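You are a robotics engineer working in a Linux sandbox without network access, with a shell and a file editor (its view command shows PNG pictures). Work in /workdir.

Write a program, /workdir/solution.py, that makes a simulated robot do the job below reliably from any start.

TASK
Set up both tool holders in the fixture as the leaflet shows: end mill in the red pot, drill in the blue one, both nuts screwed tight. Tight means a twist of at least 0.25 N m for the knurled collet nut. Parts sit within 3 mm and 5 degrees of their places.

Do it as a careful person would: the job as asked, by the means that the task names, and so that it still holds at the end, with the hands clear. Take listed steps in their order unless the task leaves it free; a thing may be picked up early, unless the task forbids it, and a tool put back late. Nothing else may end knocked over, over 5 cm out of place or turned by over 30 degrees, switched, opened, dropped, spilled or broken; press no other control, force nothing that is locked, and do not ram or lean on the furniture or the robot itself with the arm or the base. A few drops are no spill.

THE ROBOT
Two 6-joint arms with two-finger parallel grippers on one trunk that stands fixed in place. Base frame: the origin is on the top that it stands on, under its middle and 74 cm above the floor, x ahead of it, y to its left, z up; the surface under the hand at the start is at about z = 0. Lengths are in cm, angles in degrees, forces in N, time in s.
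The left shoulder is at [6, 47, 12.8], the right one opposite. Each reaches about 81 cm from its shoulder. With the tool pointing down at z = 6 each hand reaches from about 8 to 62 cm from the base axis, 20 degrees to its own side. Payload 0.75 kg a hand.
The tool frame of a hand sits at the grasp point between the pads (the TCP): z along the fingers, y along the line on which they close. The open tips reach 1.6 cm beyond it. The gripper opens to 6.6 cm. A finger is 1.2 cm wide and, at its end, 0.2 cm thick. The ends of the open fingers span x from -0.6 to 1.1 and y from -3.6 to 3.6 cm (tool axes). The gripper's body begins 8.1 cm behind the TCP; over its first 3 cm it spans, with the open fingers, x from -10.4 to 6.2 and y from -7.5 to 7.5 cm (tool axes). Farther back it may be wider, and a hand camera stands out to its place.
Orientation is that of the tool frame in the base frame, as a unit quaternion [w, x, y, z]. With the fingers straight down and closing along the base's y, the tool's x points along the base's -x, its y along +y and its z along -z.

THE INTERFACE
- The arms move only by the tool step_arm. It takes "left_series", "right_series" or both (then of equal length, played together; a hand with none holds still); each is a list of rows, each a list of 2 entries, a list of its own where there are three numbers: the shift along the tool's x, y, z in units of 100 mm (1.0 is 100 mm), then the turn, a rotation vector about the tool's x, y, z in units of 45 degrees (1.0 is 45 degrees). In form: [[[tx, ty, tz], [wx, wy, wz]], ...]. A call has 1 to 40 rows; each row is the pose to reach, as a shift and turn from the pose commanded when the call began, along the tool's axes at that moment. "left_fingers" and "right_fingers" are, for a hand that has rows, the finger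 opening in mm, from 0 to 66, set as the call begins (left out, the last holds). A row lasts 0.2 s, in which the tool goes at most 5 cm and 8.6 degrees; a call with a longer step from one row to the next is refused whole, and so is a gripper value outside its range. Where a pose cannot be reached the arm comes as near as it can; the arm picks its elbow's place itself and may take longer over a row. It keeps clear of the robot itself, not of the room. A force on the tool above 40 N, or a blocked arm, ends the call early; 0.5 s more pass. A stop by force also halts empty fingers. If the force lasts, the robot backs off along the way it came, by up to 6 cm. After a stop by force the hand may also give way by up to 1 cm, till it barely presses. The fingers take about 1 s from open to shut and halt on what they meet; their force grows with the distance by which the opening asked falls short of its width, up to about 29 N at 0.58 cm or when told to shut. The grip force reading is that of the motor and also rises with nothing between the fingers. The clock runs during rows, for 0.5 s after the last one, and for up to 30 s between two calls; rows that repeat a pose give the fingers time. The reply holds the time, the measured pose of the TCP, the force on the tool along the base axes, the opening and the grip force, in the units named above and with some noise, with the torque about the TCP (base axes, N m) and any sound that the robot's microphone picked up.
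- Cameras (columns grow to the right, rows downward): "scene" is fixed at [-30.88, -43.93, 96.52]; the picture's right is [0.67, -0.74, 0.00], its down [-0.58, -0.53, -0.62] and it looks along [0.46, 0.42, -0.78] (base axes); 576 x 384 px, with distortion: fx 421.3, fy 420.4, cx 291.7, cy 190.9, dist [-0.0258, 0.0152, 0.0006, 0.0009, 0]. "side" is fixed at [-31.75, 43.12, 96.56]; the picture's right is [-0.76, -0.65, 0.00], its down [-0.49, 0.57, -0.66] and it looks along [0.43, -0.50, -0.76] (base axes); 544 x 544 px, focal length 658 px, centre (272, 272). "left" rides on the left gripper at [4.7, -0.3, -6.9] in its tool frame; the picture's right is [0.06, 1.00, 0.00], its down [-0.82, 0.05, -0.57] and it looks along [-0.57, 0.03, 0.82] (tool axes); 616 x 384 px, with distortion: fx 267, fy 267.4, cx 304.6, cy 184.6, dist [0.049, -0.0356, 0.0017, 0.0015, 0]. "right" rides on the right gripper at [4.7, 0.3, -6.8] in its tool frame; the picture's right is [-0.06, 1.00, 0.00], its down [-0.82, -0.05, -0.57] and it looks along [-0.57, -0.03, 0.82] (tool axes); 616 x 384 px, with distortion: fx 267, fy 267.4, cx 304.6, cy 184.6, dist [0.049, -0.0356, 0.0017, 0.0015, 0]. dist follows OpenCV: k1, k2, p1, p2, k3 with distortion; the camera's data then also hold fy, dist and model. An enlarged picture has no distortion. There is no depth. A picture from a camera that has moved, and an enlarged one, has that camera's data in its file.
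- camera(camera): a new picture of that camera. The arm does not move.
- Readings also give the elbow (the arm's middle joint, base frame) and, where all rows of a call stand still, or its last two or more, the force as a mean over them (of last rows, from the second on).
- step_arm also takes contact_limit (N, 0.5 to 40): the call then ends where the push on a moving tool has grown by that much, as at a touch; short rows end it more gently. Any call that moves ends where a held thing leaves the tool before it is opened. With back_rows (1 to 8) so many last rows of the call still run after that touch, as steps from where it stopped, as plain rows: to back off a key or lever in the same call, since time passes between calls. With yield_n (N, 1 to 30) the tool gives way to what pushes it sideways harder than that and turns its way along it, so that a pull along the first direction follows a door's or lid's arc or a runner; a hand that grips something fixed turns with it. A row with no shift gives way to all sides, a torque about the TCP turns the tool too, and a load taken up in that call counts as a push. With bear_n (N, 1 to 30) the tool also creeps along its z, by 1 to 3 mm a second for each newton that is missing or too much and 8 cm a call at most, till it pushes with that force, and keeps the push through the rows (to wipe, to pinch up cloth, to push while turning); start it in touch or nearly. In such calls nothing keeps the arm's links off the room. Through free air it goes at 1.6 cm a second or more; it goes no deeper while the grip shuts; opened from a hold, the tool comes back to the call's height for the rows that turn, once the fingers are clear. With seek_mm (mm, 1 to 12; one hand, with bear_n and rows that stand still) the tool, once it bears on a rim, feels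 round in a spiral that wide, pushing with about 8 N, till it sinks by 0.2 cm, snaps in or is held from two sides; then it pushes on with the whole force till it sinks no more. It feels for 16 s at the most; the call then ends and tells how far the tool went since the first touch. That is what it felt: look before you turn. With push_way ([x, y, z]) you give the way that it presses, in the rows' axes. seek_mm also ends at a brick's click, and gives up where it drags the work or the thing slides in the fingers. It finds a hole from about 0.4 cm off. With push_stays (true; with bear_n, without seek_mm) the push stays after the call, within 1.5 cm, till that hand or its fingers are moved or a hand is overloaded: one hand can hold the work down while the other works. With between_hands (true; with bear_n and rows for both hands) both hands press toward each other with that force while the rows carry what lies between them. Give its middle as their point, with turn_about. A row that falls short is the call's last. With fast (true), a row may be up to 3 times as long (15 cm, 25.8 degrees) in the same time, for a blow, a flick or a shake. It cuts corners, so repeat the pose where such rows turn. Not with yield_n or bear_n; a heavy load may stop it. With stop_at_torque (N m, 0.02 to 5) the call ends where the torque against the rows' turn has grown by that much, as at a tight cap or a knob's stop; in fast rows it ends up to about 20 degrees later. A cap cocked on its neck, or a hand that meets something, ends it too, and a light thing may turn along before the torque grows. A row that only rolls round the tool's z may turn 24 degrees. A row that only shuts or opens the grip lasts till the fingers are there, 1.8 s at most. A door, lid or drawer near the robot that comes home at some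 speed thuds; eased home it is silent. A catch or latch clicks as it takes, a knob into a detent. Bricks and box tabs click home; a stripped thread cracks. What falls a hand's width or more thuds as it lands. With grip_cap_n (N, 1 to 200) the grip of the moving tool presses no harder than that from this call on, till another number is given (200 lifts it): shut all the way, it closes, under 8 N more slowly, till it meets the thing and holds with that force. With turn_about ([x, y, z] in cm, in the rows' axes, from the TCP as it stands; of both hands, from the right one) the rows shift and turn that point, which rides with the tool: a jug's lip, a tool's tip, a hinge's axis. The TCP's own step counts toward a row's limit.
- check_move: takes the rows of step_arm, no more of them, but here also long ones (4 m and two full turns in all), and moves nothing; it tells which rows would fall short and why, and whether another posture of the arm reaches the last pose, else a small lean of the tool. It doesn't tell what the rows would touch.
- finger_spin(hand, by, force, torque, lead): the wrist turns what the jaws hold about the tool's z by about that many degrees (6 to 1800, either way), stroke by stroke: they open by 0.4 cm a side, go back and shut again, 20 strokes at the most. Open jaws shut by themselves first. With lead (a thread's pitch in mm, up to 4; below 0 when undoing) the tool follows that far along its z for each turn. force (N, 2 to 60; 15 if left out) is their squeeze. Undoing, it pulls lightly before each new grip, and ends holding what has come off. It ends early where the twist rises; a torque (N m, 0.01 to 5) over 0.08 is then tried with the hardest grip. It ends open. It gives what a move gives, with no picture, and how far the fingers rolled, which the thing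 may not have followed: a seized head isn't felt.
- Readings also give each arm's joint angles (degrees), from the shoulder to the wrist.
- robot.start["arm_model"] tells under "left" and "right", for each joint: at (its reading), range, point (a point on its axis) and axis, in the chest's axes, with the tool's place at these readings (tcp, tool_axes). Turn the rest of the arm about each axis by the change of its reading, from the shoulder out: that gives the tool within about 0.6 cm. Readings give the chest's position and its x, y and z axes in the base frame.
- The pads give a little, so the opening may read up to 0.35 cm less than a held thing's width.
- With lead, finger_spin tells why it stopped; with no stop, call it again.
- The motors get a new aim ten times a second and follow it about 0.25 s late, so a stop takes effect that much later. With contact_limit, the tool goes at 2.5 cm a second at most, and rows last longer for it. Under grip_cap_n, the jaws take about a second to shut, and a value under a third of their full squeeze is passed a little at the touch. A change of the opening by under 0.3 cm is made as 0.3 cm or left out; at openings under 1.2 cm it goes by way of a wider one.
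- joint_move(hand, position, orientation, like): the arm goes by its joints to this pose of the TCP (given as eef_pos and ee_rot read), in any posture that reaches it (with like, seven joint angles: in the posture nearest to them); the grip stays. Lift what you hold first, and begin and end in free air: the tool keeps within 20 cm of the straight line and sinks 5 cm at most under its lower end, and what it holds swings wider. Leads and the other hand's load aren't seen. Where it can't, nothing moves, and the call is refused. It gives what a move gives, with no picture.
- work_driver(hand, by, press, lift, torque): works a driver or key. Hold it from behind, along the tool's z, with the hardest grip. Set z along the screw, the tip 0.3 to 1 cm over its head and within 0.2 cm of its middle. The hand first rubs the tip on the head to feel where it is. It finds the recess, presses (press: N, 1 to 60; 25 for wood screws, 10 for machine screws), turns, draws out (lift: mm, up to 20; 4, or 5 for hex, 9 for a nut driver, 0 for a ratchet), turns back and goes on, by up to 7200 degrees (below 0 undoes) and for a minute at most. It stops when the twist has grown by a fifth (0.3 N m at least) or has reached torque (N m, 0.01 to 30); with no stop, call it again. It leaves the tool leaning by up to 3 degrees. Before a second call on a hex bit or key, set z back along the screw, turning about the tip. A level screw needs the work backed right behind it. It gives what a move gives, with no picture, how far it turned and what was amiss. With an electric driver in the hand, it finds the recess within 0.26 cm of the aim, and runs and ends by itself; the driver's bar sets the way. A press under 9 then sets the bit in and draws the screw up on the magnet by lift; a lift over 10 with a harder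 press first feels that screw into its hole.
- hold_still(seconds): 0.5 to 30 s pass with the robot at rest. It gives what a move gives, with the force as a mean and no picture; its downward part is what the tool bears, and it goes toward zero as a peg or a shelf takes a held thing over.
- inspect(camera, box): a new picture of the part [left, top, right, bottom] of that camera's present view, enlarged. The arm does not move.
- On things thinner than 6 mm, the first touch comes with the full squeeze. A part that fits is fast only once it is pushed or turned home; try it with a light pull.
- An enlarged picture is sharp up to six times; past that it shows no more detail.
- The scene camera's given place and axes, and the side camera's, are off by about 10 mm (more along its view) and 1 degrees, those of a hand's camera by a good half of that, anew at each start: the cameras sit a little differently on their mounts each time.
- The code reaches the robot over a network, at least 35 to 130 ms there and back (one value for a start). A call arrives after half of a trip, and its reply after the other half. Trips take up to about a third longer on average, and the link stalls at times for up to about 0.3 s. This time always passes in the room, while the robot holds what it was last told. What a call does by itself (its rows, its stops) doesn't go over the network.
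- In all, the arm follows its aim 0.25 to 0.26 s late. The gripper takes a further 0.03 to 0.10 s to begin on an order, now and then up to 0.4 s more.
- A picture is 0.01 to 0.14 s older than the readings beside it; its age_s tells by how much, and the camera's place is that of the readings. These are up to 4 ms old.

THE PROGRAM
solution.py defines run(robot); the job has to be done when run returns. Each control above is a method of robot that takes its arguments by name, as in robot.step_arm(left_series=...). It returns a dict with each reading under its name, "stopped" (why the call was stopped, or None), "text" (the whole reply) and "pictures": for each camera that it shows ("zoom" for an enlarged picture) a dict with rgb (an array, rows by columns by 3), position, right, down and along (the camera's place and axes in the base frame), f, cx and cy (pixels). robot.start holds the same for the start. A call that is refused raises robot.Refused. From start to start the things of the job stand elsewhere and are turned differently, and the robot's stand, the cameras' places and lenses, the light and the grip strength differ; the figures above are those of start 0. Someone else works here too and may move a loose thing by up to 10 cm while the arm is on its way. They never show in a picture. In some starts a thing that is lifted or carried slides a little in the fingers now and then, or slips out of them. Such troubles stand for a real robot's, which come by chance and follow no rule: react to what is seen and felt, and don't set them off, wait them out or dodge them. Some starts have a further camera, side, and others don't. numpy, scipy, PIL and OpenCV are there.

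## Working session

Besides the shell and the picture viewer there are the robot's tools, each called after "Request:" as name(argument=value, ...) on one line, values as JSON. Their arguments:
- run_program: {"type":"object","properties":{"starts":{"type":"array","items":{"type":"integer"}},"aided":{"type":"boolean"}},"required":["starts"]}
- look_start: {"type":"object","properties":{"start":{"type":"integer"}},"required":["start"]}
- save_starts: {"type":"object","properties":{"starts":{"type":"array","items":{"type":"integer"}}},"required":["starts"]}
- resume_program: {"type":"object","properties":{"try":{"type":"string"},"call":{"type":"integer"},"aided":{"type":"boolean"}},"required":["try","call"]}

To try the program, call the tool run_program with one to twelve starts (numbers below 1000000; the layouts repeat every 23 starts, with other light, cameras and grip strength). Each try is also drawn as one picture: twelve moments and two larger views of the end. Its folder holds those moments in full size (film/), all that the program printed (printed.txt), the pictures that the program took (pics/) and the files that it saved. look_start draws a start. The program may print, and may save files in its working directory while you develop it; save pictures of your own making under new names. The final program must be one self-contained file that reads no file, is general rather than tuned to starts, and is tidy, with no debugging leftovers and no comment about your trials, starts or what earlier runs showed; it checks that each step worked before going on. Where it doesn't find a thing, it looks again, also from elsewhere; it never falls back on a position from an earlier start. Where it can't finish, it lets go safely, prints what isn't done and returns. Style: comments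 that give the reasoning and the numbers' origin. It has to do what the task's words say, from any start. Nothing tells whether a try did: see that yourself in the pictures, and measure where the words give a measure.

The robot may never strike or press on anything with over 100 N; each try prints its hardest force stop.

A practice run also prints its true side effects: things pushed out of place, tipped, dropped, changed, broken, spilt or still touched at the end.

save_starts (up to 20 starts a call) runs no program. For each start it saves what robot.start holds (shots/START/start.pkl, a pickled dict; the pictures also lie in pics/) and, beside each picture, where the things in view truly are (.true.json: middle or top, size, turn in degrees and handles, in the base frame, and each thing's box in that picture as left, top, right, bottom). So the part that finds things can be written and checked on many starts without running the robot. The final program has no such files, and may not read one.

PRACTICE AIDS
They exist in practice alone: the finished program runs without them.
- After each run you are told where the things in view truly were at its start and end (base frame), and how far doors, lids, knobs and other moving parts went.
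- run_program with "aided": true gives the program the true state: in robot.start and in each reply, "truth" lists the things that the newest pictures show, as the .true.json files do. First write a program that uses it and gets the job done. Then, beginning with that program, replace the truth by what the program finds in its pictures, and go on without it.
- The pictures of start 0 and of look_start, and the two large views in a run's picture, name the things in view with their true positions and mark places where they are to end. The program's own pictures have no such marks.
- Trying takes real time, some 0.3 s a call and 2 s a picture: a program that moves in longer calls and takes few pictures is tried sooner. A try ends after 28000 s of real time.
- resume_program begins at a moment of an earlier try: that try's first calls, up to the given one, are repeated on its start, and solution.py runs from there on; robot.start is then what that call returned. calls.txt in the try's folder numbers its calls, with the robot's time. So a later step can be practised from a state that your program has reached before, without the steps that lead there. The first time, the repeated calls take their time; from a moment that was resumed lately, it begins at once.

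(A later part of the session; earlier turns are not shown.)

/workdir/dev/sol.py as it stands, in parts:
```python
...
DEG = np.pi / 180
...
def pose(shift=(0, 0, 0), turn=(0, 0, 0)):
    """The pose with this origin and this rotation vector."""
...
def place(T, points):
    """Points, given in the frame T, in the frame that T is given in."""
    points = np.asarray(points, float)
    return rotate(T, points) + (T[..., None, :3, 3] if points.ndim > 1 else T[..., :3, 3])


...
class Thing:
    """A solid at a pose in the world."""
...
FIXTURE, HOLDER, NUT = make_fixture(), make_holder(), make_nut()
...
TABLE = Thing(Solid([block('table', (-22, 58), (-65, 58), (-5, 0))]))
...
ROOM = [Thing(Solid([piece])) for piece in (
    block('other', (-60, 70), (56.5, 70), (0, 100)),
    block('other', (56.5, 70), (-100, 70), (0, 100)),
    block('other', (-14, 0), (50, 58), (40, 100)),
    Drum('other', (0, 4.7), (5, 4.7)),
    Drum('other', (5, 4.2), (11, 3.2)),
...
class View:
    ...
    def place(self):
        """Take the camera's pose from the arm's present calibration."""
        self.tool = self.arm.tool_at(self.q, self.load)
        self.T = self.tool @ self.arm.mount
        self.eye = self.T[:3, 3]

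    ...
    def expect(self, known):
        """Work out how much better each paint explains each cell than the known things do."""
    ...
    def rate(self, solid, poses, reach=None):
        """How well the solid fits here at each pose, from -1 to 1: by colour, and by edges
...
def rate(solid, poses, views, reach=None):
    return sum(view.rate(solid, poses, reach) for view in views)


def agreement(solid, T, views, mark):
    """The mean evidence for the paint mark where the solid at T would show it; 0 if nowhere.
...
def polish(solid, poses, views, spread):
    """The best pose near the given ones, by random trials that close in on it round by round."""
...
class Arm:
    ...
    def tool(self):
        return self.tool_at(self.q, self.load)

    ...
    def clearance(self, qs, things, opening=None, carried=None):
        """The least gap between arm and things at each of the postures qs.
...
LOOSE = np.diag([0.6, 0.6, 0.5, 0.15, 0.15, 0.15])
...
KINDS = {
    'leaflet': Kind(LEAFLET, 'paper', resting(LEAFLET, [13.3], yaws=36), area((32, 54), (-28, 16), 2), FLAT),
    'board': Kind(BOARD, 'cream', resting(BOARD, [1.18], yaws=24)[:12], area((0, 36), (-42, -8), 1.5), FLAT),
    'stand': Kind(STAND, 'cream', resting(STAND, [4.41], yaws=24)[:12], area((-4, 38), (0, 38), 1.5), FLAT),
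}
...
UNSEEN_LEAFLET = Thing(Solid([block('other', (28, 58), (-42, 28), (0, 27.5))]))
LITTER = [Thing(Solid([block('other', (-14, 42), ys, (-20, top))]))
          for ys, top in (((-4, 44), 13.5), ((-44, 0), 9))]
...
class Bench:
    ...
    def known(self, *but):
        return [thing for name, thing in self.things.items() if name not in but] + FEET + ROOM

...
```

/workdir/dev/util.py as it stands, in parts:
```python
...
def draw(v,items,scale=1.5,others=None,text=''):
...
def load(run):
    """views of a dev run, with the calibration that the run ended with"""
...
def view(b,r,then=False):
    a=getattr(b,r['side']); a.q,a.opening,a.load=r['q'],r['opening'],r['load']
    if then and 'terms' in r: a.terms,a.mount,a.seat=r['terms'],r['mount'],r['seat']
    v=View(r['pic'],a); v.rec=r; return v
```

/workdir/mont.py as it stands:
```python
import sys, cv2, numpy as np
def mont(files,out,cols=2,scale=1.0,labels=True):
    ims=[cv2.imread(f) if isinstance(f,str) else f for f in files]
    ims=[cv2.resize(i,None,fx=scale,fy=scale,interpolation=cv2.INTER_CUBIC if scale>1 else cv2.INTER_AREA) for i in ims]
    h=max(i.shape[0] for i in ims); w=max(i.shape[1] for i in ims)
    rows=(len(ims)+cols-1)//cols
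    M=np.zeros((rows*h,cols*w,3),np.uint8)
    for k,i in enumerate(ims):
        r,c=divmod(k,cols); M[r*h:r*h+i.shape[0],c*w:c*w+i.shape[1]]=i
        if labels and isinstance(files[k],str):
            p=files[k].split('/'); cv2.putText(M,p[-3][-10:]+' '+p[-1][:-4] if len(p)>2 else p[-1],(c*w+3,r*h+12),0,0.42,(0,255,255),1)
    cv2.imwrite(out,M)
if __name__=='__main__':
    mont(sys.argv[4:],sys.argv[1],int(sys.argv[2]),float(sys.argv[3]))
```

Request:
run_program(starts=[1,2,5,6,9,10,12,13,15,16,18,8])

```text
start 1: the program ran to its end; ended at 138 s after 36 calls; force stops 0; side effects: none; picture: runs/012_start1/film.png
truly, at the start (base frame, cm): tightening fixture middle [13.0, -4.0, 5.0], turned -90.0 degrees; tool holder middle [-0.9, 27.4, 2.1], turned 58.0 degrees; red collet middle [25.0, -30.9, 1.7], turned -116.0 degrees; end mill middle [24.1, -19.3, 4.9], turned -89.0 degrees; tool holder middle [31.0, 20.7, 2.1], turned -66.0 degrees; blue collet middle [8.4, -31.3, 1.7], turned 103.0 degrees; twist drill middle [24.3, -26.3, 4.9], turned -89.0 degrees; knurled collet nut middle [17.7, -19.5, 3.3], turned -89.0 degrees; knurled collet nut middle [17.9, -26.5, 3.3], turned -89.0 degrees; collet board middle [17.4, -23.0, 1.2], turned -89.0 degrees; taper stand middle [16.8, 14.2, 4.3], turned -94.0 degrees
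truly, at the end (base frame, cm): tightening fixture middle [13.0, -4.0, 5.0], turned -90.0 degrees; tool holder middle [-0.9, 27.4, 2.1], turned 58.0 degrees; red collet middle [25.0, -30.9, 1.7], turned -116.0 degrees; end mill middle [24.1, -19.3, 4.9], turned -89.0 degrees; tool holder middle [31.0, 20.7, 2.1], turned -66.0 degrees; blue collet middle [8.4, -31.3, 1.7], turned 103.0 degrees; twist drill middle [24.3, -26.3, 4.9], turned -89.0 degrees; knurled collet nut middle [17.7, -19.5, 3.3], turned -89.0 degrees; knurled collet nut middle [17.9, -26.5, 3.3], turned -89.0 degrees; collet board middle [17.4, -23.0, 1.2], turned -89.0 degrees

start 2: the program ran to its end; ended at 104 s after 28 calls; force stops 0; side effects: none; picture: runs/012_start2/film.png
truly, at the start (base frame, cm): tightening fixture middle [13.0, -4.0, 5.0], turned -90.0 degrees; tool holder middle [9.0, 10.9, 2.3], turned 99.0 degrees; red collet middle [12.2, -22.9, 2.5], turned -93.0 degrees; end mill middle [25.1, -23.5, 4.9], turned -93.0 degrees; tool holder middle [26.7, 18.2, 2.1], turned 98.0 degrees; blue collet middle [11.8, -29.9, 2.5], turned -93.0 degrees; twist drill middle [24.8, -30.5, 4.9], turned -93.0 degrees; knurled collet nut middle [18.8, -23.2, 3.3], turned -93.0 degrees; knurled collet nut middle [18.4, -30.2, 3.3], turned -93.0 degrees; collet board middle [18.2, -26.7, 1.2], turned -93.0 degrees; tool set leaflet middle [42.4, -8.0, 13.3], turned -81.0 degrees
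truly, at the end (base frame, cm): tightening fixture middle [13.0, -4.0, 5.0], turned -90.0 degrees; tool holder middle [9.0, 10.9, 2.3], turned 99.0 degrees; red collet middle [12.2, -22.9, 2.5], turned -93.0 degrees; end mill middle [25.1, -23.5, 4.9], turned -93.0 degrees; tool holder middle [26.7, 18.2, 2.1], turned 98.0 degrees; blue collet middle [11.8, -29.9, 2.5], turned -93.0 degrees; twist drill middle [24.8, -30.5, 4.9], turned -93.0 degrees; knurled collet nut middle [18.8, -23.2, 3.3], turned -93.0 degrees; knurled collet nut middle [18.4, -30.2, 3.3], turned -93.0 degrees; collet board middle [18.2, -26.7, 1.2], turned -93.0 degrees; tool set leaflet middle [42.4, -8.0, 13.3], turned -81.0 degrees

start 5: the program ran to its end; ended at 101 s after 28 calls; force stops 0; side effects: none; picture: runs/012_start5/film.png
truly, at the start (base frame, cm): tightening fixture middle [13.0, -4.0, 5.0], turned -90.0 degrees; tool holder middle [5.0, 24.9, 2.3], turned -131.0 degrees; red collet middle [6.8, -24.4, 1.7], turned -62.0 degrees; end mill middle [24.3, -21.5, 4.9], turned -90.0 degrees; tool holder middle [13.9, 10.8, 2.1], turned 73.0 degrees; blue collet middle [26.3, -33.0, 1.7], turned -172.0 degrees; twist drill middle [24.3, -28.5, 4.9], turned -90.0 degrees; knurled collet nut middle [17.9, -21.5, 3.3], turned -90.0 degrees; knurled collet nut middle [17.9, -28.5, 3.3], turned -90.0 degrees; collet board middle [17.5, -25.0, 1.2], turned -90.0 degrees; taper stand middle [19.7, 16.2, 4.3], turned -100.0 degrees
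truly, at the end (base frame, cm): tightening fixture middle [13.0, -4.0, 5.0], turned -90.0 degrees; tool holder middle [5.0, 24.9, 2.3], turned -131.0 degrees; red collet middle [6.8, -24.4, 1.7], turned -62.0 degrees; end mill middle [24.3, -21.5, 4.9], turned -90.0 degrees; tool holder middle [13.9, 10.8, 2.1], turned 73.0 degrees; blue collet middle [26.3, -33.0, 1.7], turned -172.0 degrees; twist drill middle [24.3, -28.5, 4.9], turned -90.0 degrees; knurled collet nut middle [17.9, -21.5, 3.3], turned -90.0 degrees; knurled collet nut middle [17.9, -28.5, 3.3], turned -90.0 degrees; collet board middle [17.5, -25.0, 1.2], turned -90.0 degrees; taper stand middle [19.7, 16.2, 4.3], turned -100.0 degrees

start 6: the program ran to its end; ended at 129 s after 36 calls; force stops 0; side effects: none; picture: runs/012_start6/film.png
truly, at the start (base frame, cm): tightening fixture middle [15.5, -6.8, 5.0], turned -90.0 degrees; tool holder middle [10.1, 13.9, 3.1], turned -69.0 degrees; red collet middle [12.8, -22.6, 2.5], turned -86.0 degrees; end mill middle [25.7, -21.7, 4.9], turned -86.0 degrees; tool holder middle [29.2, 13.2, 2.3], turned 1.0 degrees; blue collet middle [13.2, -29.5, 2.5], turned -86.0 degrees; twist drill middle [26.2, -28.7, 4.9], turned -86.0 degrees; knurled collet nut middle [19.4, -22.1, 3.3], turned -86.0 degrees; knurled collet nut middle [19.8, -29.1, 3.3], turned -86.0 degrees; collet board middle [19.2, -25.6, 1.2], turned -86.0 degrees; tool set leaflet middle [42.7, -8.5, 13.3], turned -88.0 degrees
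truly, at the end (base frame, cm): tightening fixture middle [15.5, -6.8, 5.0], turned -90.0 degrees; tool holder middle [10.1, 13.9, 3.1], turned -69.0 degrees; red collet middle [12.8, -22.6, 2.5], turned -86.0 degrees; end mill middle [25.7, -21.7, 4.9], turned -86.0 degrees; tool holder middle [29.2, 13.2, 2.3], turned 1.0 degrees; blue collet middle [13.2, -29.5, 2.5], turned -86.0 degrees; twist drill middle [26.2, -28.7, 4.9], turned -86.0 degrees; knurled collet nut middle [19.4, -22.1, 3.3], turned -86.0 degrees; knurled collet nut middle [19.8, -29.1, 3.3], turned -86.0 degrees; collet board middle [19.2, -25.6, 1.2], turned -86.0 degrees; tool set leaflet middle [42.7, -8.5, 13.3], turned -88.0 degrees

start 9: the program ran to its end; ended at 121 s after 32 calls; force stops 0; side effects: none; picture: runs/012_start9/film.png
truly, at the start (base frame, cm): tightening fixture middle [13.0, -4.0, 5.0], turned -90.0 degrees; tool holder middle [14.0, 12.9, 3.4], turned 156.0 degrees; red collet middle [6.5, -27.7, 1.7], turned -136.0 degrees; end mill middle [24.8, -23.7, 4.9], turned -97.0 degrees; tool holder middle [28.4, 35.6, 2.3], turned -94.0 degrees; blue collet middle [11.0, -29.0, 2.5], turned -97.0 degrees; twist drill middle [23.9, -30.6, 4.9], turned -97.0 degrees; knurled collet nut middle [18.4, -22.9, 3.3], turned -97.0 degrees; knurled collet nut middle [17.5, -29.8, 3.3], turned -97.0 degrees; collet board middle [17.6, -26.3, 1.2], turned -97.0 degrees; tool set leaflet middle [41.5, -12.6, 13.3], turned -85.0 degrees
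truly, at the end (base frame, cm): tightening fixture middle [13.0, -4.0, 5.0], turned -90.0 degrees; tool holder middle [14.0, 12.9, 3.4], turned 156.0 degrees; red collet middle [6.5, -27.7, 1.7], turned -136.0 degrees; end mill middle [24.8, -23.7, 4.9], turned -97.0 degrees; tool holder middle [28.4, 35.6, 2.3], turned -94.0 degrees; blue collet middle [11.0, -29.0, 2.5], turned -97.0 degrees; twist drill middle [23.9, -30.6, 4.9], turned -97.0 degrees; knurled collet nut middle [18.4, -22.9, 3.3], turned -97.0 degrees; knurled collet nut middle [17.5, -29.8, 3.3], turned -97.0 degrees; tool set leaflet middle [41.5, -12.6, 13.3], turned -85.0 degrees; collet board middle [17.6, -26.3, 1.2], turned -97.0 degrees; taper stand middle [21.0, 16.4, 4.3], turned -89.0 degrees

start 10: the program ran to its end; ended at 93 s after 26 calls; force stops 0; side effects: none; picture: runs/012_start10/film.png
truly, at the start (base frame, cm): tightening fixture middle [18.3, -3.6, 5.0], turned 14.0 degrees; tool holder middle [16.6, 11.3, 3.1], turned -144.0 degrees; red collet middle [11.2, -18.1, 2.5], turned -111.0 degrees; end mill middle [23.3, -22.8, 4.9], turned -111.0 degrees; tool holder middle [24.9, 9.9, 2.5], turned 139.0 degrees; blue collet middle [8.7, -24.6, 2.5], turned -111.0 degrees; twist drill middle [20.8, -29.3, 4.9], turned -111.0 degrees; knurled collet nut middle [17.4, -20.5, 3.3], turned -111.0 degrees; knurled collet nut middle [14.8, -27.0, 3.3], turned -111.0 degrees; collet board middle [15.7, -23.6, 1.2], turned -111.0 degrees
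truly, at the end (base frame, cm): tightening fixture middle [18.3, -3.6, 5.0], turned 14.0 degrees; tool holder middle [16.6, 11.3, 3.1], turned -144.0 degrees; red collet middle [11.2, -18.1, 2.5], turned -111.0 degrees; end mill middle [23.3, -22.8, 4.9], turned -111.0 degrees; tool holder middle [24.9, 9.9, 2.5], turned 139.0 degrees; blue collet middle [8.7, -24.6, 2.5], turned -111.0 degrees; twist drill middle [20.8, -29.3, 4.9], turned -111.0 degrees; knurled collet nut middle [17.4, -20.5, 3.3], turned -111.0 degrees; knurled collet nut middle [14.8, -27.0, 3.3], turned -111.0 degrees; collet board middle [15.7, -23.6, 1.2], turned -111.0 degrees

start 12: the program ran to its end; ended at 92 s after 26 calls; force stops 0; side effects: none; picture: runs/012_start12/film.png
truly, at the start (base frame, cm): tightening fixture middle [13.0, -4.0, 5.0], turned -90.0 degrees; tool holder middle [8.6, 12.8, 3.4], turned 161.0 degrees; red collet middle [10.5, -22.1, 2.5], turned -108.0 degrees; end mill middle [22.9, -26.2, 4.9], turned -108.0 degrees; tool holder middle [18.6, 8.4, 2.1], turned 159.0 degrees; blue collet middle [8.3, -28.8, 2.5], turned -108.0 degrees; twist drill middle [20.7, -32.9, 4.9], turned -108.0 degrees; knurled collet nut middle [16.8, -24.2, 3.3], turned -108.0 degrees; knurled collet nut middle [14.6, -30.9, 3.3], turned -108.0 degrees; tool set leaflet middle [40.1, -16.2, 13.3], turned -88.0 degrees; collet board middle [15.3, -27.4, 1.2], turned -108.0 degrees
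truly, at the end (base frame, cm): tightening fixture middle [13.0, -4.0, 5.0], turned -90.0 degrees; tool holder middle [8.6, 12.8, 3.4], turned 161.0 degrees; red collet middle [10.5, -22.1, 2.5], turned -108.0 degrees; end mill middle [22.9, -26.2, 4.9], turned -108.0 degrees; tool holder middle [18.6, 8.4, 2.1], turned 159.0 degrees; blue collet middle [8.3, -28.8, 2.5], turned -108.0 degrees; twist drill middle [20.7, -32.9, 4.9], turned -108.0 degrees; knurled collet nut middle [16.8, -24.2, 3.3], turned -108.0 degrees; knurled collet nut middle [14.6, -30.9, 3.3], turned -108.0 degrees; tool set leaflet middle [40.1, -16.2, 13.3], turned -88.0 degrees; collet board middle [15.3, -27.4, 1.2], turned -108.0 degrees

start 13: the program ran to its end; ended at 36 s after 18 calls; force stops 0; side effects: none; picture: runs/012_start13/film.png
truly, at the start (base frame, cm): tightening fixture middle [13.0, -4.1, 5.0], turned -90.0 degrees; tool holder middle [-5.0, 19.6, 2.3], turned -5.0 degrees; red collet middle [13.1, -20.1, 2.5], turned -95.0 degrees; end mill middle [26.1, -21.2, 4.9], turned -95.0 degrees; tool holder middle [19.2, 12.4, 2.1], turned 2.0 degrees; blue collet middle [10.1, -33.0, 1.7], turned -173.0 degrees; twist drill middle [25.5, -28.1, 4.9], turned -95.0 degrees; knurled collet nut middle [19.7, -20.6, 3.3], turned -95.0 degrees; knurled collet nut middle [19.1, -27.6, 3.3], turned -95.0 degrees; collet board middle [19.0, -24.1, 1.2], turned -95.0 degrees; tool set leaflet middle [43.0, -7.8, 13.3], turned -93.0 degrees; taper stand middle [17.6, 20.6, 4.3], turned -79.0 degrees
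truly, at the end (base frame, cm): tightening fixture middle [13.0, -4.1, 5.0], turned -90.0 degrees; tool holder middle [-5.0, 19.6, 2.3], turned -5.0 degrees; red collet middle [13.1, -20.1, 2.5], turned -95.0 degrees; end mill middle [26.1, -21.2, 4.9], turned -95.0 degrees; tool holder middle [19.2, 12.4, 2.1], turned 2.0 degrees; blue collet middle [10.1, -33.0, 1.7], turned -173.0 degrees; twist drill middle [25.5, -28.1, 4.9], turned -95.0 degrees; knurled collet nut middle [19.7, -20.6, 3.3], turned -95.0 degrees; knurled collet nut middle [19.1, -27.6, 3.3], turned -95.0 degrees; taper stand middle [17.6, 20.6, 4.3], turned -79.0 degrees; collet board middle [19.0, -24.1, 1.2], turned -95.0 degrees; tool set leaflet middle [43.0, -7.8, 13.3], turned -93.0 degrees
^^^^^^^^^^^^^^^^^^^^^^^^^^^^^^^
  File "solution.py", line 1238, in look_at
    raise Stuck(f'no place for the {arm.side} hand to look from')
<run_path>.Stuck: no place for the left hand to look from

start 15: the program ran to its end; ended at 36 s after 18 calls; force stops 0; side effects: none; picture: runs/012_start15/film.png
truly, at the start (base frame, cm): tightening fixture middle [13.0, -4.0, 5.0], turned -90.0 degrees; tool holder middle [12.3, 20.1, 6.4], turned 117.0 degrees; red collet middle [9.9, -24.1, 2.5], turned -97.0 degrees; end mill middle [22.8, -25.7, 4.9], turned -97.0 degrees; tool holder middle [26.6, 32.5, 2.1], turned 153.0 degrees; blue collet middle [9.1, -31.0, 2.5], turned -97.0 degrees; twist drill middle [22.0, -32.6, 4.9], turned -97.0 degrees; knurled collet nut middle [16.5, -24.9, 3.3], turned -97.0 degrees; knurled collet nut middle [15.6, -31.8, 3.3], turned -97.0 degrees; collet board middle [15.7, -28.3, 1.2], turned -97.0 degrees
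truly, at the end (base frame, cm): tightening fixture middle [13.0, -4.0, 5.0], turned -90.0 degrees; tool holder middle [12.3, 20.1, 6.4], turned 117.0 degrees; red collet middle [9.9, -24.1, 2.5], turned -97.0 degrees; end mill middle [22.8, -25.7, 4.9], turned -97.0 degrees; tool holder middle [26.6, 32.5, 2.1], turned 153.0 degrees; blue collet middle [9.1, -31.0, 2.5], turned -97.0 degrees; twist drill middle [22.0, -32.6, 4.9], turned -97.0 degrees; knurled collet nut middle [16.5, -24.9, 3.3], turned -97.0 degrees; knurled collet nut middle [15.6, -31.8, 3.3], turned -97.0 degrees; tool set leaflet middle [40.7, 2.2, 13.3], turned -88.0 degrees; taper stand middle [16.9, 15.5, 4.3], turned -88.0 degrees; collet board middle [15.7, -28.3, 1.2], turned -97.0 degrees
           ~~~~~~~~~~~^^^^^^^^^^^^^^^^^^^^
  File "solution.py", line 118, in line_points
    count = int(np.clip(np.linalg.norm(b - a) / step, 1, 30))
ValueError: cannot convert float NaN to integer

start 16: the program ran to its end; ended at 113 s after 30 calls; force stops 0; side effects: none; picture: runs/012_start16/film.png
truly, at the start (base frame, cm): tightening fixture middle [13.0, -4.0, 5.0], turned -90.0 degrees; tool holder middle [7.7, 26.8, 2.1], turned -169.0 degrees; red collet middle [6.8, -21.4, 2.5], turned -90.0 degrees; end mill middle [19.8, -21.3, 4.9], turned -90.0 degrees; tool holder middle [18.2, 5.8, 2.9], turned -143.0 degrees; blue collet middle [6.8, -28.4, 2.5], turned -90.0 degrees; twist drill middle [19.8, -28.3, 4.9], turned -90.0 degrees; knurled collet nut middle [13.4, -21.3, 3.3], turned -90.0 degrees; knurled collet nut middle [13.4, -28.3, 3.3], turned -90.0 degrees; tool set leaflet middle [41.5, -12.7, 13.3], turned -99.0 degrees; collet board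 middle [13.0, -24.8, 1.2], turned -90.0 degrees
truly, at the end (base frame, cm): tightening fixture middle [13.0, -4.0, 5.0], turned -90.0 degrees; tool holder middle [7.7, 26.8, 2.1], turned -169.0 degrees; red collet middle [6.8, -21.4, 2.5], turned -90.0 degrees; end mill middle [19.8, -21.3, 4.9], turned -90.0 degrees; tool holder middle [18.2, 5.8, 2.9], turned -143.0 degrees; blue collet middle [6.8, -28.4, 2.5], turned -90.0 degrees; twist drill middle [19.8, -28.3, 4.9], turned -90.0 degrees; knurled collet nut middle [13.4, -21.3, 3.3], turned -90.0 degrees; knurled collet nut middle [13.4, -28.3, 3.3], turned -90.0 degrees; tool set leaflet middle [41.5, -12.7, 13.3], turned -99.0 degrees; collet board middle [13.0, -24.8, 1.2], turned -90.0 degrees

start 18: the program ran to its end; ended at 38 s after 16 calls; force stops 0; side effects: none; picture: runs/012_start18/film.png
truly, at the start (base frame, cm): tightening fixture middle [13.0, -4.0, 5.0], turned -90.0 degrees; tool holder middle [18.5, 20.7, 2.5], turned -95.0 degrees; red collet middle [12.5, -33.0, 1.7], turned -90.0 degrees; end mill middle [22.6, -20.8, 4.9], turned -94.0 degrees; tool holder middle [29.4, 5.6, 2.3], turned 36.0 degrees; blue collet middle [9.1, -26.9, 2.5], turned -94.0 degrees; twist drill middle [22.1, -27.8, 4.9], turned -94.0 degrees; knurled collet nut middle [16.2, -20.4, 3.3], turned -94.0 degrees; knurled collet nut middle [15.7, -27.3, 3.3], turned -94.0 degrees; tool set leaflet middle [44.5, -13.8, 13.3], turned -91.0 degrees; collet board middle [15.6, -23.8, 1.2], turned -94.0 degrees; taper stand middle [17.6, 15.1, 4.3], turned -79.0 degrees
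truly, at the end (base frame, cm): tightening fixture middle [13.0, -4.0, 5.0], turned -90.0 degrees; tool holder middle [18.5, 20.7, 2.5], turned -95.0 degrees; red collet middle [12.5, -33.0, 1.7], turned -90.0 degrees; end mill middle [22.6, -20.8, 4.9], turned -94.0 degrees; tool holder middle [29.4, 5.6, 2.3], turned 36.0 degrees; blue collet middle [9.1, -26.9, 2.5], turned -94.0 degrees; twist drill middle [22.1, -27.8, 4.9], turned -94.0 degrees; knurled collet nut middle [16.2, -20.4, 3.3], turned -94.0 degrees; knurled collet nut middle [15.7, -27.3, 3.3], turned -94.0 degrees; taper stand middle [17.6, 15.1, 4.3], turned -79.0 degrees; tool set leaflet middle [44.5, -13.8, 13.3], turned -91.0 degrees; collet board middle [15.6, -23.8, 1.2], turned -94.0 degrees
^^^^^^^^^^^^^^^^^^^^^^^^^^^^^^^
  File "solution.py", line 1238, in look_at
    raise Stuck(f'no place for the {arm.side} hand to look from')
<run_path>.Stuck: no place for the left hand to look from

start 8: the program ran to its end; ended at 214 s after 60 calls; force stops 0; side effects: none; picture: runs/012_start8/film.png
truly, at the start (base frame, cm): tightening fixture middle [17.2, -2.6, 5.0], turned 67.0 degrees; tool holder middle [10.3, 20.9, 2.4], turned -87.0 degrees; red collet middle [8.1, -22.2, 2.5], turned -83.0 degrees; end mill middle [21.0, -20.7, 4.9], turned -83.0 degrees; tool holder middle [22.7, 15.8, 8.0], turned -87.0 degrees; blue collet middle [23.9, -32.0, 1.7], turned -158.0 degrees; twist drill middle [21.8, -27.6, 4.9], turned -83.0 degrees; knurled collet nut middle [14.6, -21.4, 3.3], turned -83.0 degrees; knurled collet nut middle [15.4, -28.3, 3.3], turned -83.0 degrees; tool set leaflet middle [39.8, -16.2, 13.3], turned -85.0 degrees; collet board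 middle [14.6, -24.9, 1.2], turned -83.0 degrees; taper stand middle [18.5, 15.6, 4.3], turned -87.0 degrees
truly, at the end (base frame, cm): tightening fixture middle [17.2, -2.6, 5.0], turned 67.0 degrees; tool holder middle [10.3, 20.9, 2.4], turned -87.0 degrees; red collet middle [8.1, -22.2, 2.5], turned -83.0 degrees; end mill middle [21.0, -20.7, 4.9], turned -83.0 degrees; tool holder middle [22.7, 15.8, 8.0], turned -87.0 degrees; blue collet middle [23.9, -32.0, 1.7], turned -158.0 degrees; twist drill middle [21.8, -27.6, 4.9], turned -83.0 degrees; knurled collet nut middle [14.6, -21.4, 3.3], turned -83.0 degrees; knurled collet nut middle [15.4, -28.3, 3.3], turned -83.0 degrees; taper stand middle [18.5, 15.6, 4.3], turned -87.0 degrees; tool set leaflet middle [39.8, -16.2, 13.3], turned -85.0 degrees; collet board middle [14.6, -24.9, 1.2], turned -83.0 degrees
   ~~~~~~~~~^^^^^^^^^^^^^^^^^^^^^^^
  File "solution.py", line 1347, in find
    raise Stuck(f'the {describe(name)} is not to be seen')
<run_path>.Stuck: the holder for the blue pot is not to be seen
```

```bash
cd /workdir; for s in 13 18 15; do echo == $s; grep -v '^ ' runs/012_start$s/log.txt | cut -c1-170; done; grep -A12 Traceback runs/012_start15/log.txt | grep File | cut -c1-100; grep File runs/012_start15/log.txt | tail -8; echo == 8; grep -v '^ ' runs/012_start8/log.txt | cut -c1-150 | sed -n '9,60p'
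```

```text
== 13
[  3    4.5 c    1] look 2 right tcp [ 13.67 -23.61  24.59] q [ 44. -42. 132.  39.  69.  44.] anch True (0.36, 408, 1.02)
[  5    7.7 c    2] look 3 right tcp [10.94 -9.1  30.47] q [74. -7. 87. 17. 82. 97.] anch True (0.47, 369, 0.52)
[  7   11.1 c    2] look 4 right tcp [  3.77 -14.39  25.51] q [100. -22. 111. -11.  67.  79.] anch True (0.51, 389, 0.36)
[  9   13.9 c    3] look 5 right tcp [  0.47 -14.34  18.39] q [121.  -8. 116. -39.  74.  96.] anch True (0.89, 402, 0.09)
[ 12   24.4 c    3] look 6 left tcp [16.74 -0.4  29.13] q [-65.  24.  50. -31. 100. -68.] anch True (0.37, 371, 0.69)
[ 14   27.6 c    4] look 7 left tcp [ 3.13  8.92 28.79] q [-95.  -4.  84.   1.  86. -52.] anch True (0.36, 369, 0.3)
[ 16   31.0 c    4] look 8 left tcp [17.93  9.99 26.5 ] q [-61.   4.  81. -22.  94.  30.] anch True (0.36, 375, 1.22)
[ 18   35.4 c    5] look 9 left tcp [ 7.92 -2.04 31.92] q [-88.  36.  17.  -1. 119. -80.] anch True (0.81, 430, 0.1)
[ 18   35.4 c    7] spot leaflet True (array([43.83, -7.81, 13.31]), 0) (0.77, 304, 0.05)
[ 18   35.4 c    8] spot stand True (array([17.62, 20.7 ,  4.44]), 0) (0.81, 964, 0.04)
[ 18   35.4 c   10] spot ('red', 'holder') True (array([19.25, 12.54,  2.18]), 90) (0.67, 1076, 0.18)
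[ 18   35.4 c   12] spot ('blue', 'holder') False (array([-5.04, 19.7 ,  2.13]), 87) None
[ 18   35.4 c   13] Traceback (most recent call last):
<run_path>.Stuck: no place for the left hand to look from

== 18
[  3    5.4 c    2] look 2 right tcp [ 13.96 -22.06  25.47] q [ 46. -39. 129.  38.  67.  45.] anch True (0.46, 297, 0.84)
[  5    8.6 c    2] look 3 right tcp [11.03 -7.12 30.58] q [74. -4. 84. 16. 82. 96.] anch True (0.48, 271, 0.5)
[  7   12.1 c    3] look 4 right tcp [  3.07 -12.71  25.78] q [101. -19. 108. -12.  67.  78.] anch True (0.41, 417, 1.24)
[  9   15.2 c    3] look 5 right tcp [-10.6  -16.93  21.28] q [140.   1. 100. -38.  93. 143.] anch True (0.84, 403, 0.27)
[ 12   28.0 c    4] look 6 left tcp [21.13  5.01 29.09] q [-65.   5.  74. -13.  82. 115.] anch True (0.38, 364, 0.87)
[ 14   32.1 c    4] look 7 left tcp [ 5.72  9.21 29.8 ] q [-105.   -7.   91.   31.   83.   37.] anch True (0.34, 388, 0.24)
[ 16   38.0 c    7] look 8 left tcp [-5.43 14.1  23.84] q [-131.   -0.   97.   41.   94.  -40.] anch True (0.5, 402, 3.15)
[ 16   38.0 c   15] Traceback (most recent call last):
<run_path>.Stuck: no place for the left hand to look from

== 15
[  3    4.8 c    2] look 2 right tcp [ 13.02 -19.81  24.48] q [ 55. -31. 124.  31.  68.  46.] anch True (0.3, 276, 0.82)
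[  5    8.0 c    2] look 3 right tcp [ 7.56 -9.59 25.01] q [ 90. -12. 102.  -7.  68. 114.] anch True (0.45, 319, 0.46)
[  7   11.6 c    3] look 4 right tcp [  5.95 -21.91  16.87] q [103. -44. 147. -26.  42.  84.] anch True (0.41, 394, 0.24)
[  9   14.5 c    3] look 5 right tcp [ -1.47 -13.29  18.02] q [123.  -5. 113. -40.  75.  94.] anch True (0.8, 412, 0.18)
[ 12   25.3 c    4] look 6 left tcp [16.54  1.34 29.49] q [-65.  22.  54. -31.  99. -67.] anch True (0.46, 325, 0.28)
[ 14   28.5 c    4] look 7 left tcp [ 4.72  6.5  26.16] q [-96.  -4.  91.   9.  71. -53.] anch True (0.49, 432, 1.62)
[ 16   32.7 c    5] look 8 left tcp [21.73  7.96 27.91] q [-59.   3.  80. -20.  81.  70.] anch True (0.36, 230, 0.46)
[ 18   35.8 c    5] Traceback (most recent call last):
ValueError: cannot convert float NaN to integer

  File "solution.py", line 1608, in run
  File "solution.py", line 1625, in run
  File "solution.py", line 1287, in get_bearings
  File "solution.py", line 1237, in look_at
  File "solution.py", line 1589, in _bench_look
  File "solution.py", line 1251, in look
  File "solution.py", line 1596, in _fit_init
  File "solution.py", line 667, in __init__
  File "solution.py", line 600, in edge_errors
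  File "solution.py", line 267, in outline
  File "solution.py", line 182, in limbs
  File "solution.py", line 118, in line_points
== 8
[ 18   45.6 c    8] spot leaflet True (array([ 41.07, -16.03,  13.33]), 0) (0.82, 383, 0.04)
[ 18   45.6 c   10] spot stand True (array([18.99, 15.71,  4.46]), 0) (0.75, 827, 0.02)
[ 18   45.6 c   13] spot ('red', 'holder') False (array([23.35, 16.11,  7.9 ]), 3) None
[ 20   55.0 c   13] look 10 left tcp [25.18  7.15 25.11] q [ -64.   28.   47.   -2.  117. -140.] anch False (0.61, 18, 0.03)
[ 20   55.0 c   15] spot ('red', 'holder') False (array([23.19, 15.89,  7.94]), 0) None
[ 22   59.3 c   15] look 11 left tcp [31.55 10.29 23.63] q [ -48.   31.   46.  -19.  118. -131.] anch False (0.89, 38, 0.11)
[ 22   59.3 c   17] spot ('red', 'holder') False (array([23.23, 15.91,  8.02]), 0) None
[ 24   66.5 c   17] look 12 left tcp [ 8.79 16.06 20.91] q [-101.   -4.  102.   25.   93.  -72.] anch True (0.81, 149, 0.16)
[ 24   66.5 c   20] spot ('red', 'holder') False (array([10.61, 20.77,  2.58]), 96) None
[ 26   72.9 c   20] look 13 left tcp [-8.39 22.52 22.67] q [-120.    9.   87.   -1.  120.  -29.] anch False (0.92, 60, 0.14)
[ 26   72.9 c   23] spot ('red', 'holder') False (array([10.62, 20.9 ,  2.47]), 96) None
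[ 28   78.4 c   23] look 14 left tcp [-2.11 24.67 20.23] q [-125.   -5.  108.   19.  106.  -41.] anch True (0.87, 410, 0.15)
[ 28   78.4 c   27] spot ('red', 'holder') True (array([10.74, 20.85,  2.37]), 97) (0.71, 551, 0.14)
[ 28   78.4 c   30] spot ('blue', 'holder') False (array([23.27, 15.87,  7.88]), 2) None
[ 30   90.4 c   31] look 15 left tcp [30.02 17.12 23.67] q [-50.  16.  69.  -4. 112.  93.] anch True (0.87, 216, 0.17)
[ 30   90.4 c   34] spot ('blue', 'holder') False (array([23.2 , 15.82,  7.92]), 1) None
[ 32   96.7 c   34] look 16 left tcp [34.49 25.68 21.89] q [-26.  11.  82. -20. 107.  79.] anch True (0.9, 401, 0.13)
[ 32   96.7 c   38] spot ('blue', 'holder') False (array([23.22, 15.84,  7.83]), 1) None
[ 34  103.5 c   38] look 17 left tcp [26.68 24.24 21.13] q [-33.  -4. 102. -23.  94.  20.] anch True (0.81, 145, 0.08)
[ 34  103.5 c   42] spot ('blue', 'holder') False (array([35.95, -1.83,  1.88]), 92) None
[ 36  111.0 c   43] look 18 left tcp [ 3.08 13.96 22.87] q [-85.  13.  80. -20. 116. -69.] anch True (0.91, 132, 0.07)
[ 36  111.0 c   46] spot ('blue', 'holder') False (array([40.25, -0.97,  3.04]), 105) None
[ 38  118.3 c   46] look 19 left tcp [31.49 10.5  18.17] q [-54.   2. 101.  -4.  53. -10.] anch False (0.94, 17, 0.03)
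[ 38  118.3 c   50] spot ('blue', 'holder') False (array([40.67, -1.24,  1.68]), 90) None
[ 40  125.1 c   50] look 20 left tcp [36.96  9.46 19.24] q [-48.  11.  86.  -7.  61.  42.] anch True (0.77, 207, 0.08)
[ 40  125.1 c   54] spot ('blue', 'holder') False (array([42.6 , -1.05,  1.89]), 93) None
[ 42  132.2 c   54] look 21 left tcp [42.46 11.83 19.08] q [-40.  11.  89. -13.  52. 117.] anch True (0.87, 365, 0.07)
[ 42  132.2 c   58] spot ('blue', 'holder') False (array([36.64, -1.55,  2.19]), 90) None
[ 44  146.2 c   61] look 22 left tcp [-17.77  18.25  21.22] q [-147.    6.   94.   35.   90. -142.] anch True (0.86, 320, 0.08)
[ 44  146.2 c   64] spot ('blue', 'holder') False (array([38.75, -1.25,  2.66]), 102) None
[ 46  158.8 c   66] look 23 left tcp [36.49  7.95 18.84] q [-51.   2. 109.  -8.  23. 136.] anch True (0.82, 415, 0.08)
[ 46  158.8 c   69] spot ('blue', 'holder') False (array([41.75, -2.78,  2.61]), 118) None
[ 48  168.7 c   70] look 24 left tcp [43.02 15.87 17.76] q [-26.  17.  86. -38.  71.  65.] anch True (0.78, 319, 0.09)
[ 48  168.7 c   73] spot ('blue', 'holder') False (array([40.83, -3.46,  2.27]), 126) None
[ 50  174.5 c   73] look 25 left tcp [36.48 10.02 19.28] q [-44.   4.  99. -22.  47.  50.] anch True (0.83, 236, 0.05)
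[ 50  174.5 c   76] spot ('blue', 'holder') False (array([37.85, -3.33,  2.4 ]), 126) None
[ 52  181.3 c   77] look 26 left tcp [35.44 40.64 22.77] q [ -4.   5.  88. -14. 113. 144.] anch False (1.0, 17, 0.01)
[ 52  181.3 c   80] spot ('blue', 'holder') False (array([35.06, -1.74,  1.94]), 92) None
[ 54  189.8 c   80] look 27 left tcp [22.94  4.22 19.48] q [-76.   7.  92.  20.  63. -35.] anch True (0.91, 121, 0.05)
[ 54  189.8 c   84] spot ('blue', 'holder') False (array([40.64,  0.84,  2.02]), 45) None
[ 56  197.9 c   84] look 28 left tcp [43.75 11.98 18.29] q [-32.  20.  79. -33.  69. 101.] anch False (0.86, 76, 0.06)
[ 56  197.9 c   88] spot ('blue', 'holder') False (array([39.91, -2.67,  2.48]), 124) None
[ 58  206.5 c   88] look 29 left tcp [27.58  8.06 19.14] q [-71.  -4. 112.  36.  38.  -1.] anch True (0.92, 112, 0.06)
[ 58  206.5 c   92] spot ('blue', 'holder') False (array([37.92, -3.06,  1.97]), 125) None
[ 60  214.1 c   92] look 30 left tcp [ 6.61 17.07 28.45] q [-88.  -3.  84.  -2. 110. -53.] anch True (0.83, 270, 0.05)
[ 60  214.1 c   92] Traceback (most recent call last):
<run_path>.Stuck: the holder for the blue pot is not to be seen
```

```bash
cd /workdir; cat >> dev/util.py <<'E'
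def state(run,k,cls=None,back=14):
    """the bench as it was just after view k"""
    b,R=load(run); h=(cls or Hands)(b.left.robot); h.left,h.right=b.left,b.right
    for r in R['views'][2:k+1]:
        a=getattr(h,r['side'])
        if 'terms' in r: a.terms,a.mount,a.seat=r['terms'],r['mount'],r['seat']
        a.q,a.opening,a.load=r['q'],r['opening'],r['load']
    r=R['views'][k]
    h.things={n:Thing(FIXTURE if n=='fixture' else KINDS[n].solid,T) for n,T in r['things'].items()}
    h.views=[view(h,x) for x in R['views'][max(2,k+1-back):k+1]]
    for a in (h.left,h.right): a.first_view.place()
    return h,R
E
cat > dev/t10.py <<'E'
from util import *
h,R=state('012_start8',17); n=('blue','holder')
T=pose((23.22,15.84,7.9))@pose(-HOLDER.middle)
for v in h.views: v.expect([TABLE]+h.known(n))
T,sc=polish(HOLDER,T[None],h.views,LOOSE*.6); print(sc,agreement(HOLDER,T,h.views,'black'),[(round(float(v.rate(HOLDER,T[None],3)[0]),2),round(agreement(HOLDER,T,[v],'black'),2),int(np.linalg.norm(v.eye-T[:3,3]))) for v in h.views])
cv2.imwrite('v/a.png',np.vstack([np.hstack([draw(v,[(HOLDER,T)],1.2) for v in h.views[i:i+2]]) for i in (-4,-14+12)][:1]+[np.hstack([draw(v,[(HOLDER,T)],1.2) for v in h.views[-2:]])]))
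h,R=state('012_start18',8); a=h.left
for nm,th in [('litter',LITTER),('unseen',[UNSEEN_LEAFLET])]+[(i,[t]) for i,t in enumerate(ROOM)]: print(nm,a.clearance(a.q[None],th))
E
python3 dev/t10.py
```

```text
3.8362885282229002 0.20457077569821674 [(0.0, np.float64(0.0), 49), (-0.05, np.float64(-0.25), 48), (0.43, np.float64(0.44), 32), (0.43, np.float64(0.38), 33), (0.01, np.float64(0.0), 40), (0.47, np.float64(0.24), 42), (0.42, np.float64(0.18), 34), (0.55, np.float64(0.36), 33), (0.43, np.float64(0.27), 33), (0.0, np.float64(0.0), 46), (0.0, np.float64(0.0), 42), (0.41, np.float64(0.06), 32), (0.33, np.float64(-0.21), 34), (0.4, np.float64(0.1), 31)]Traceback (most recent call last):
  File "/workdir/dev/t10.py", line 6, in <module>
    cv2.imwrite('v/a.png',np.vstack([np.hstack([draw(v,[(HOLDER,T)],1.2) for v in h.views[i:i+2]]) for i in (-4,-14+12)][:1]+[np.hstack([draw(v,[(HOLDER,T)],1.2) for v in h.views[-2:]])]))
                                     ~~~~~~~~~^^^^^^^^^^^^^^^^^^^^^^^^^^^^^^^^^^^^^^^^^^^^^^^^^^^^
    return _nx.concatenate(arrs, 1, dtype=dtype, casting=casting)
           ~~~~~~~~~~~~~~~^^^^^^^^^^^^^^^^^^^^^^^^^^^^^^^^^^^^^^^
ValueError: need at least one array to concatenate
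```

View /workdir/v/a.png

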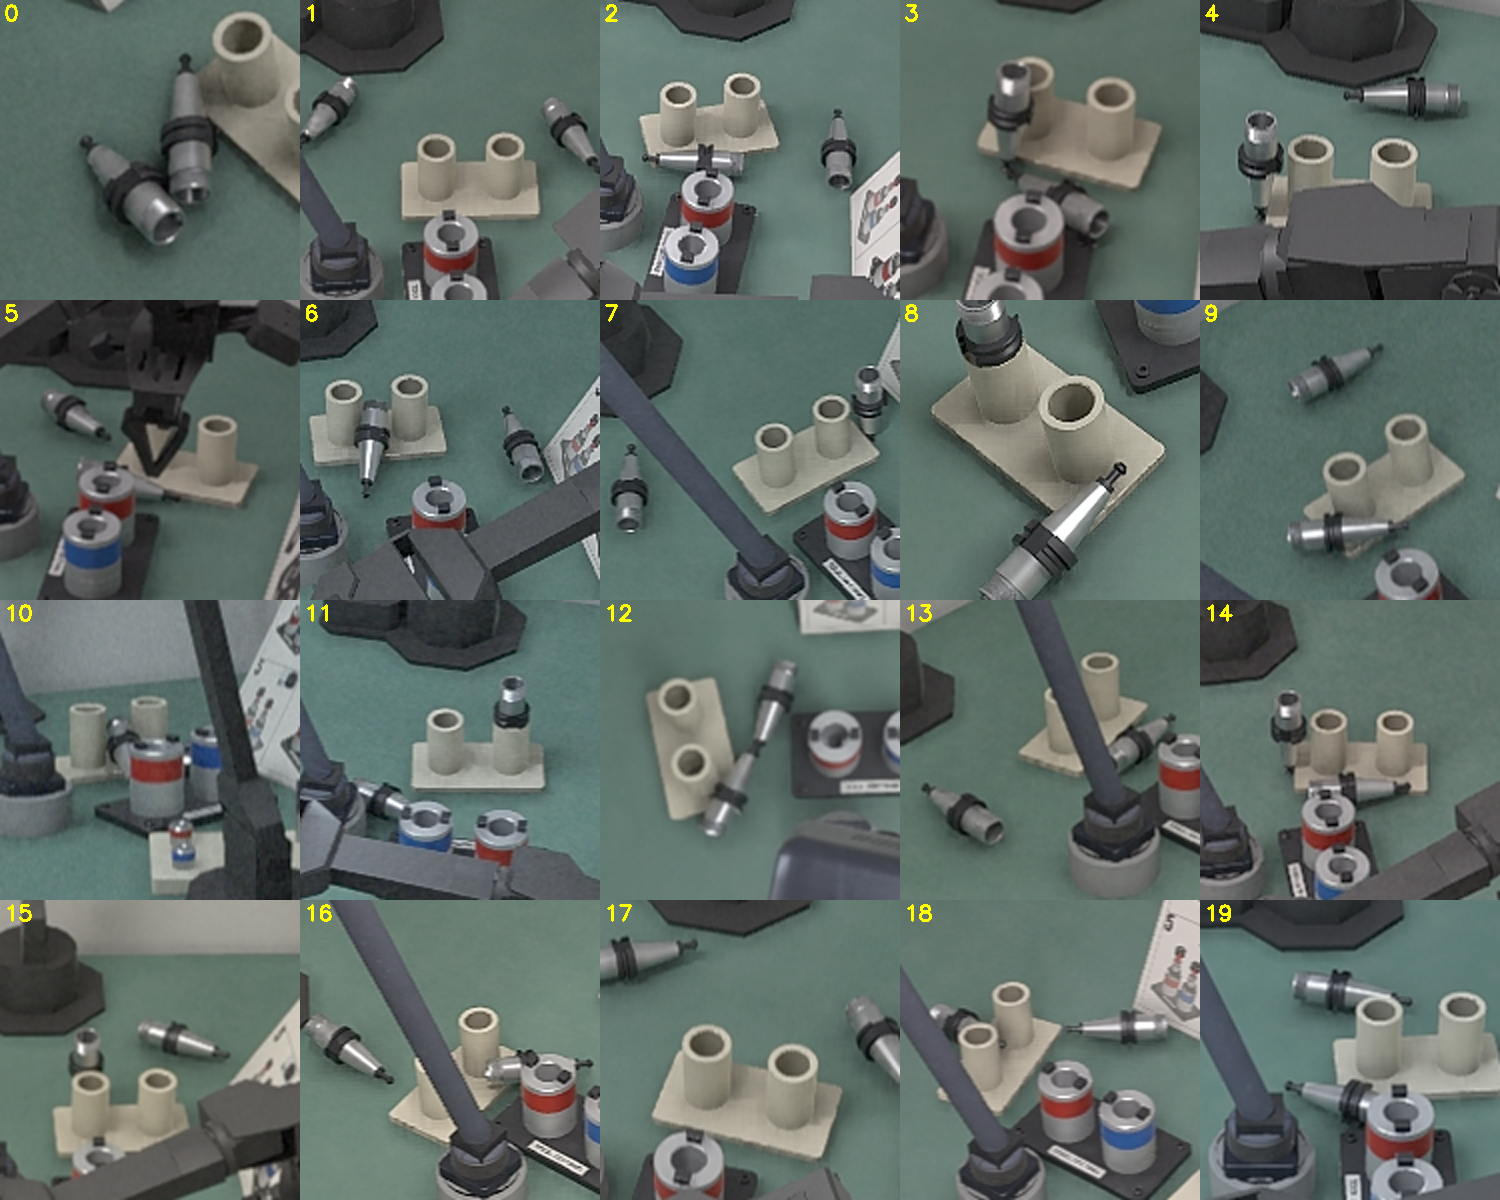

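```bash
cd /workdir; cat > dev/t10.py <<'E'
from util import *
h,R=state('012_start18',8); a=h.left
for nm,th in [('litter',LITTER),('unseen',[UNSEEN_LEAFLET])]+[(i,[t]) for i,t in enumerate(ROOM)]: print(nm,a.clearance(a.q[None],th))
print(a.terms[:6]/DEG,a.terms[12:15], a.tool[:3])
for k in (6,7,8): print(R['views'][k]['terms'][:6]/DEG, R['views'][k]['things']['fixture'][:3,3])
ims=[draw(v,[(FIXTURE,h.things['fixture'].T)],1) for v in h.views[-4:]]
cv2.imwrite('v/a.png',np.vstack([np.hstack(ims[:2]),np.hstack(ims[2:])]))
E
python3 dev/t10.py
```

```text
litter [6.81]
unseen [20.18]
0 [6.04]
1 [20.18]
2 [2.38]
3 [17.95]
4 [13.52]
5 [3.2]
6 [14.89]
[ 0.54  0.68 -0.03 -1.35  0.08 -1.43] [0.01 0.01 0.04] [[ 0.1   0.8   0.6  -5.43]
 [ 0.95  0.09 -0.28 14.1 ]
 [-0.28  0.6  -0.75 23.84]]
[ 0.53  0.16 -0.13 -1.19  0.46 -1.32] [13.17 -3.8   0.  ]
[ 0.28  1.85 -0.92 -1.22  0.33 -1.76] [13.12 -4.04  0.  ]
[ 0.54  0.68 -0.03 -1.35  0.08 -1.43] [13.18 -3.86  0.  ]
```

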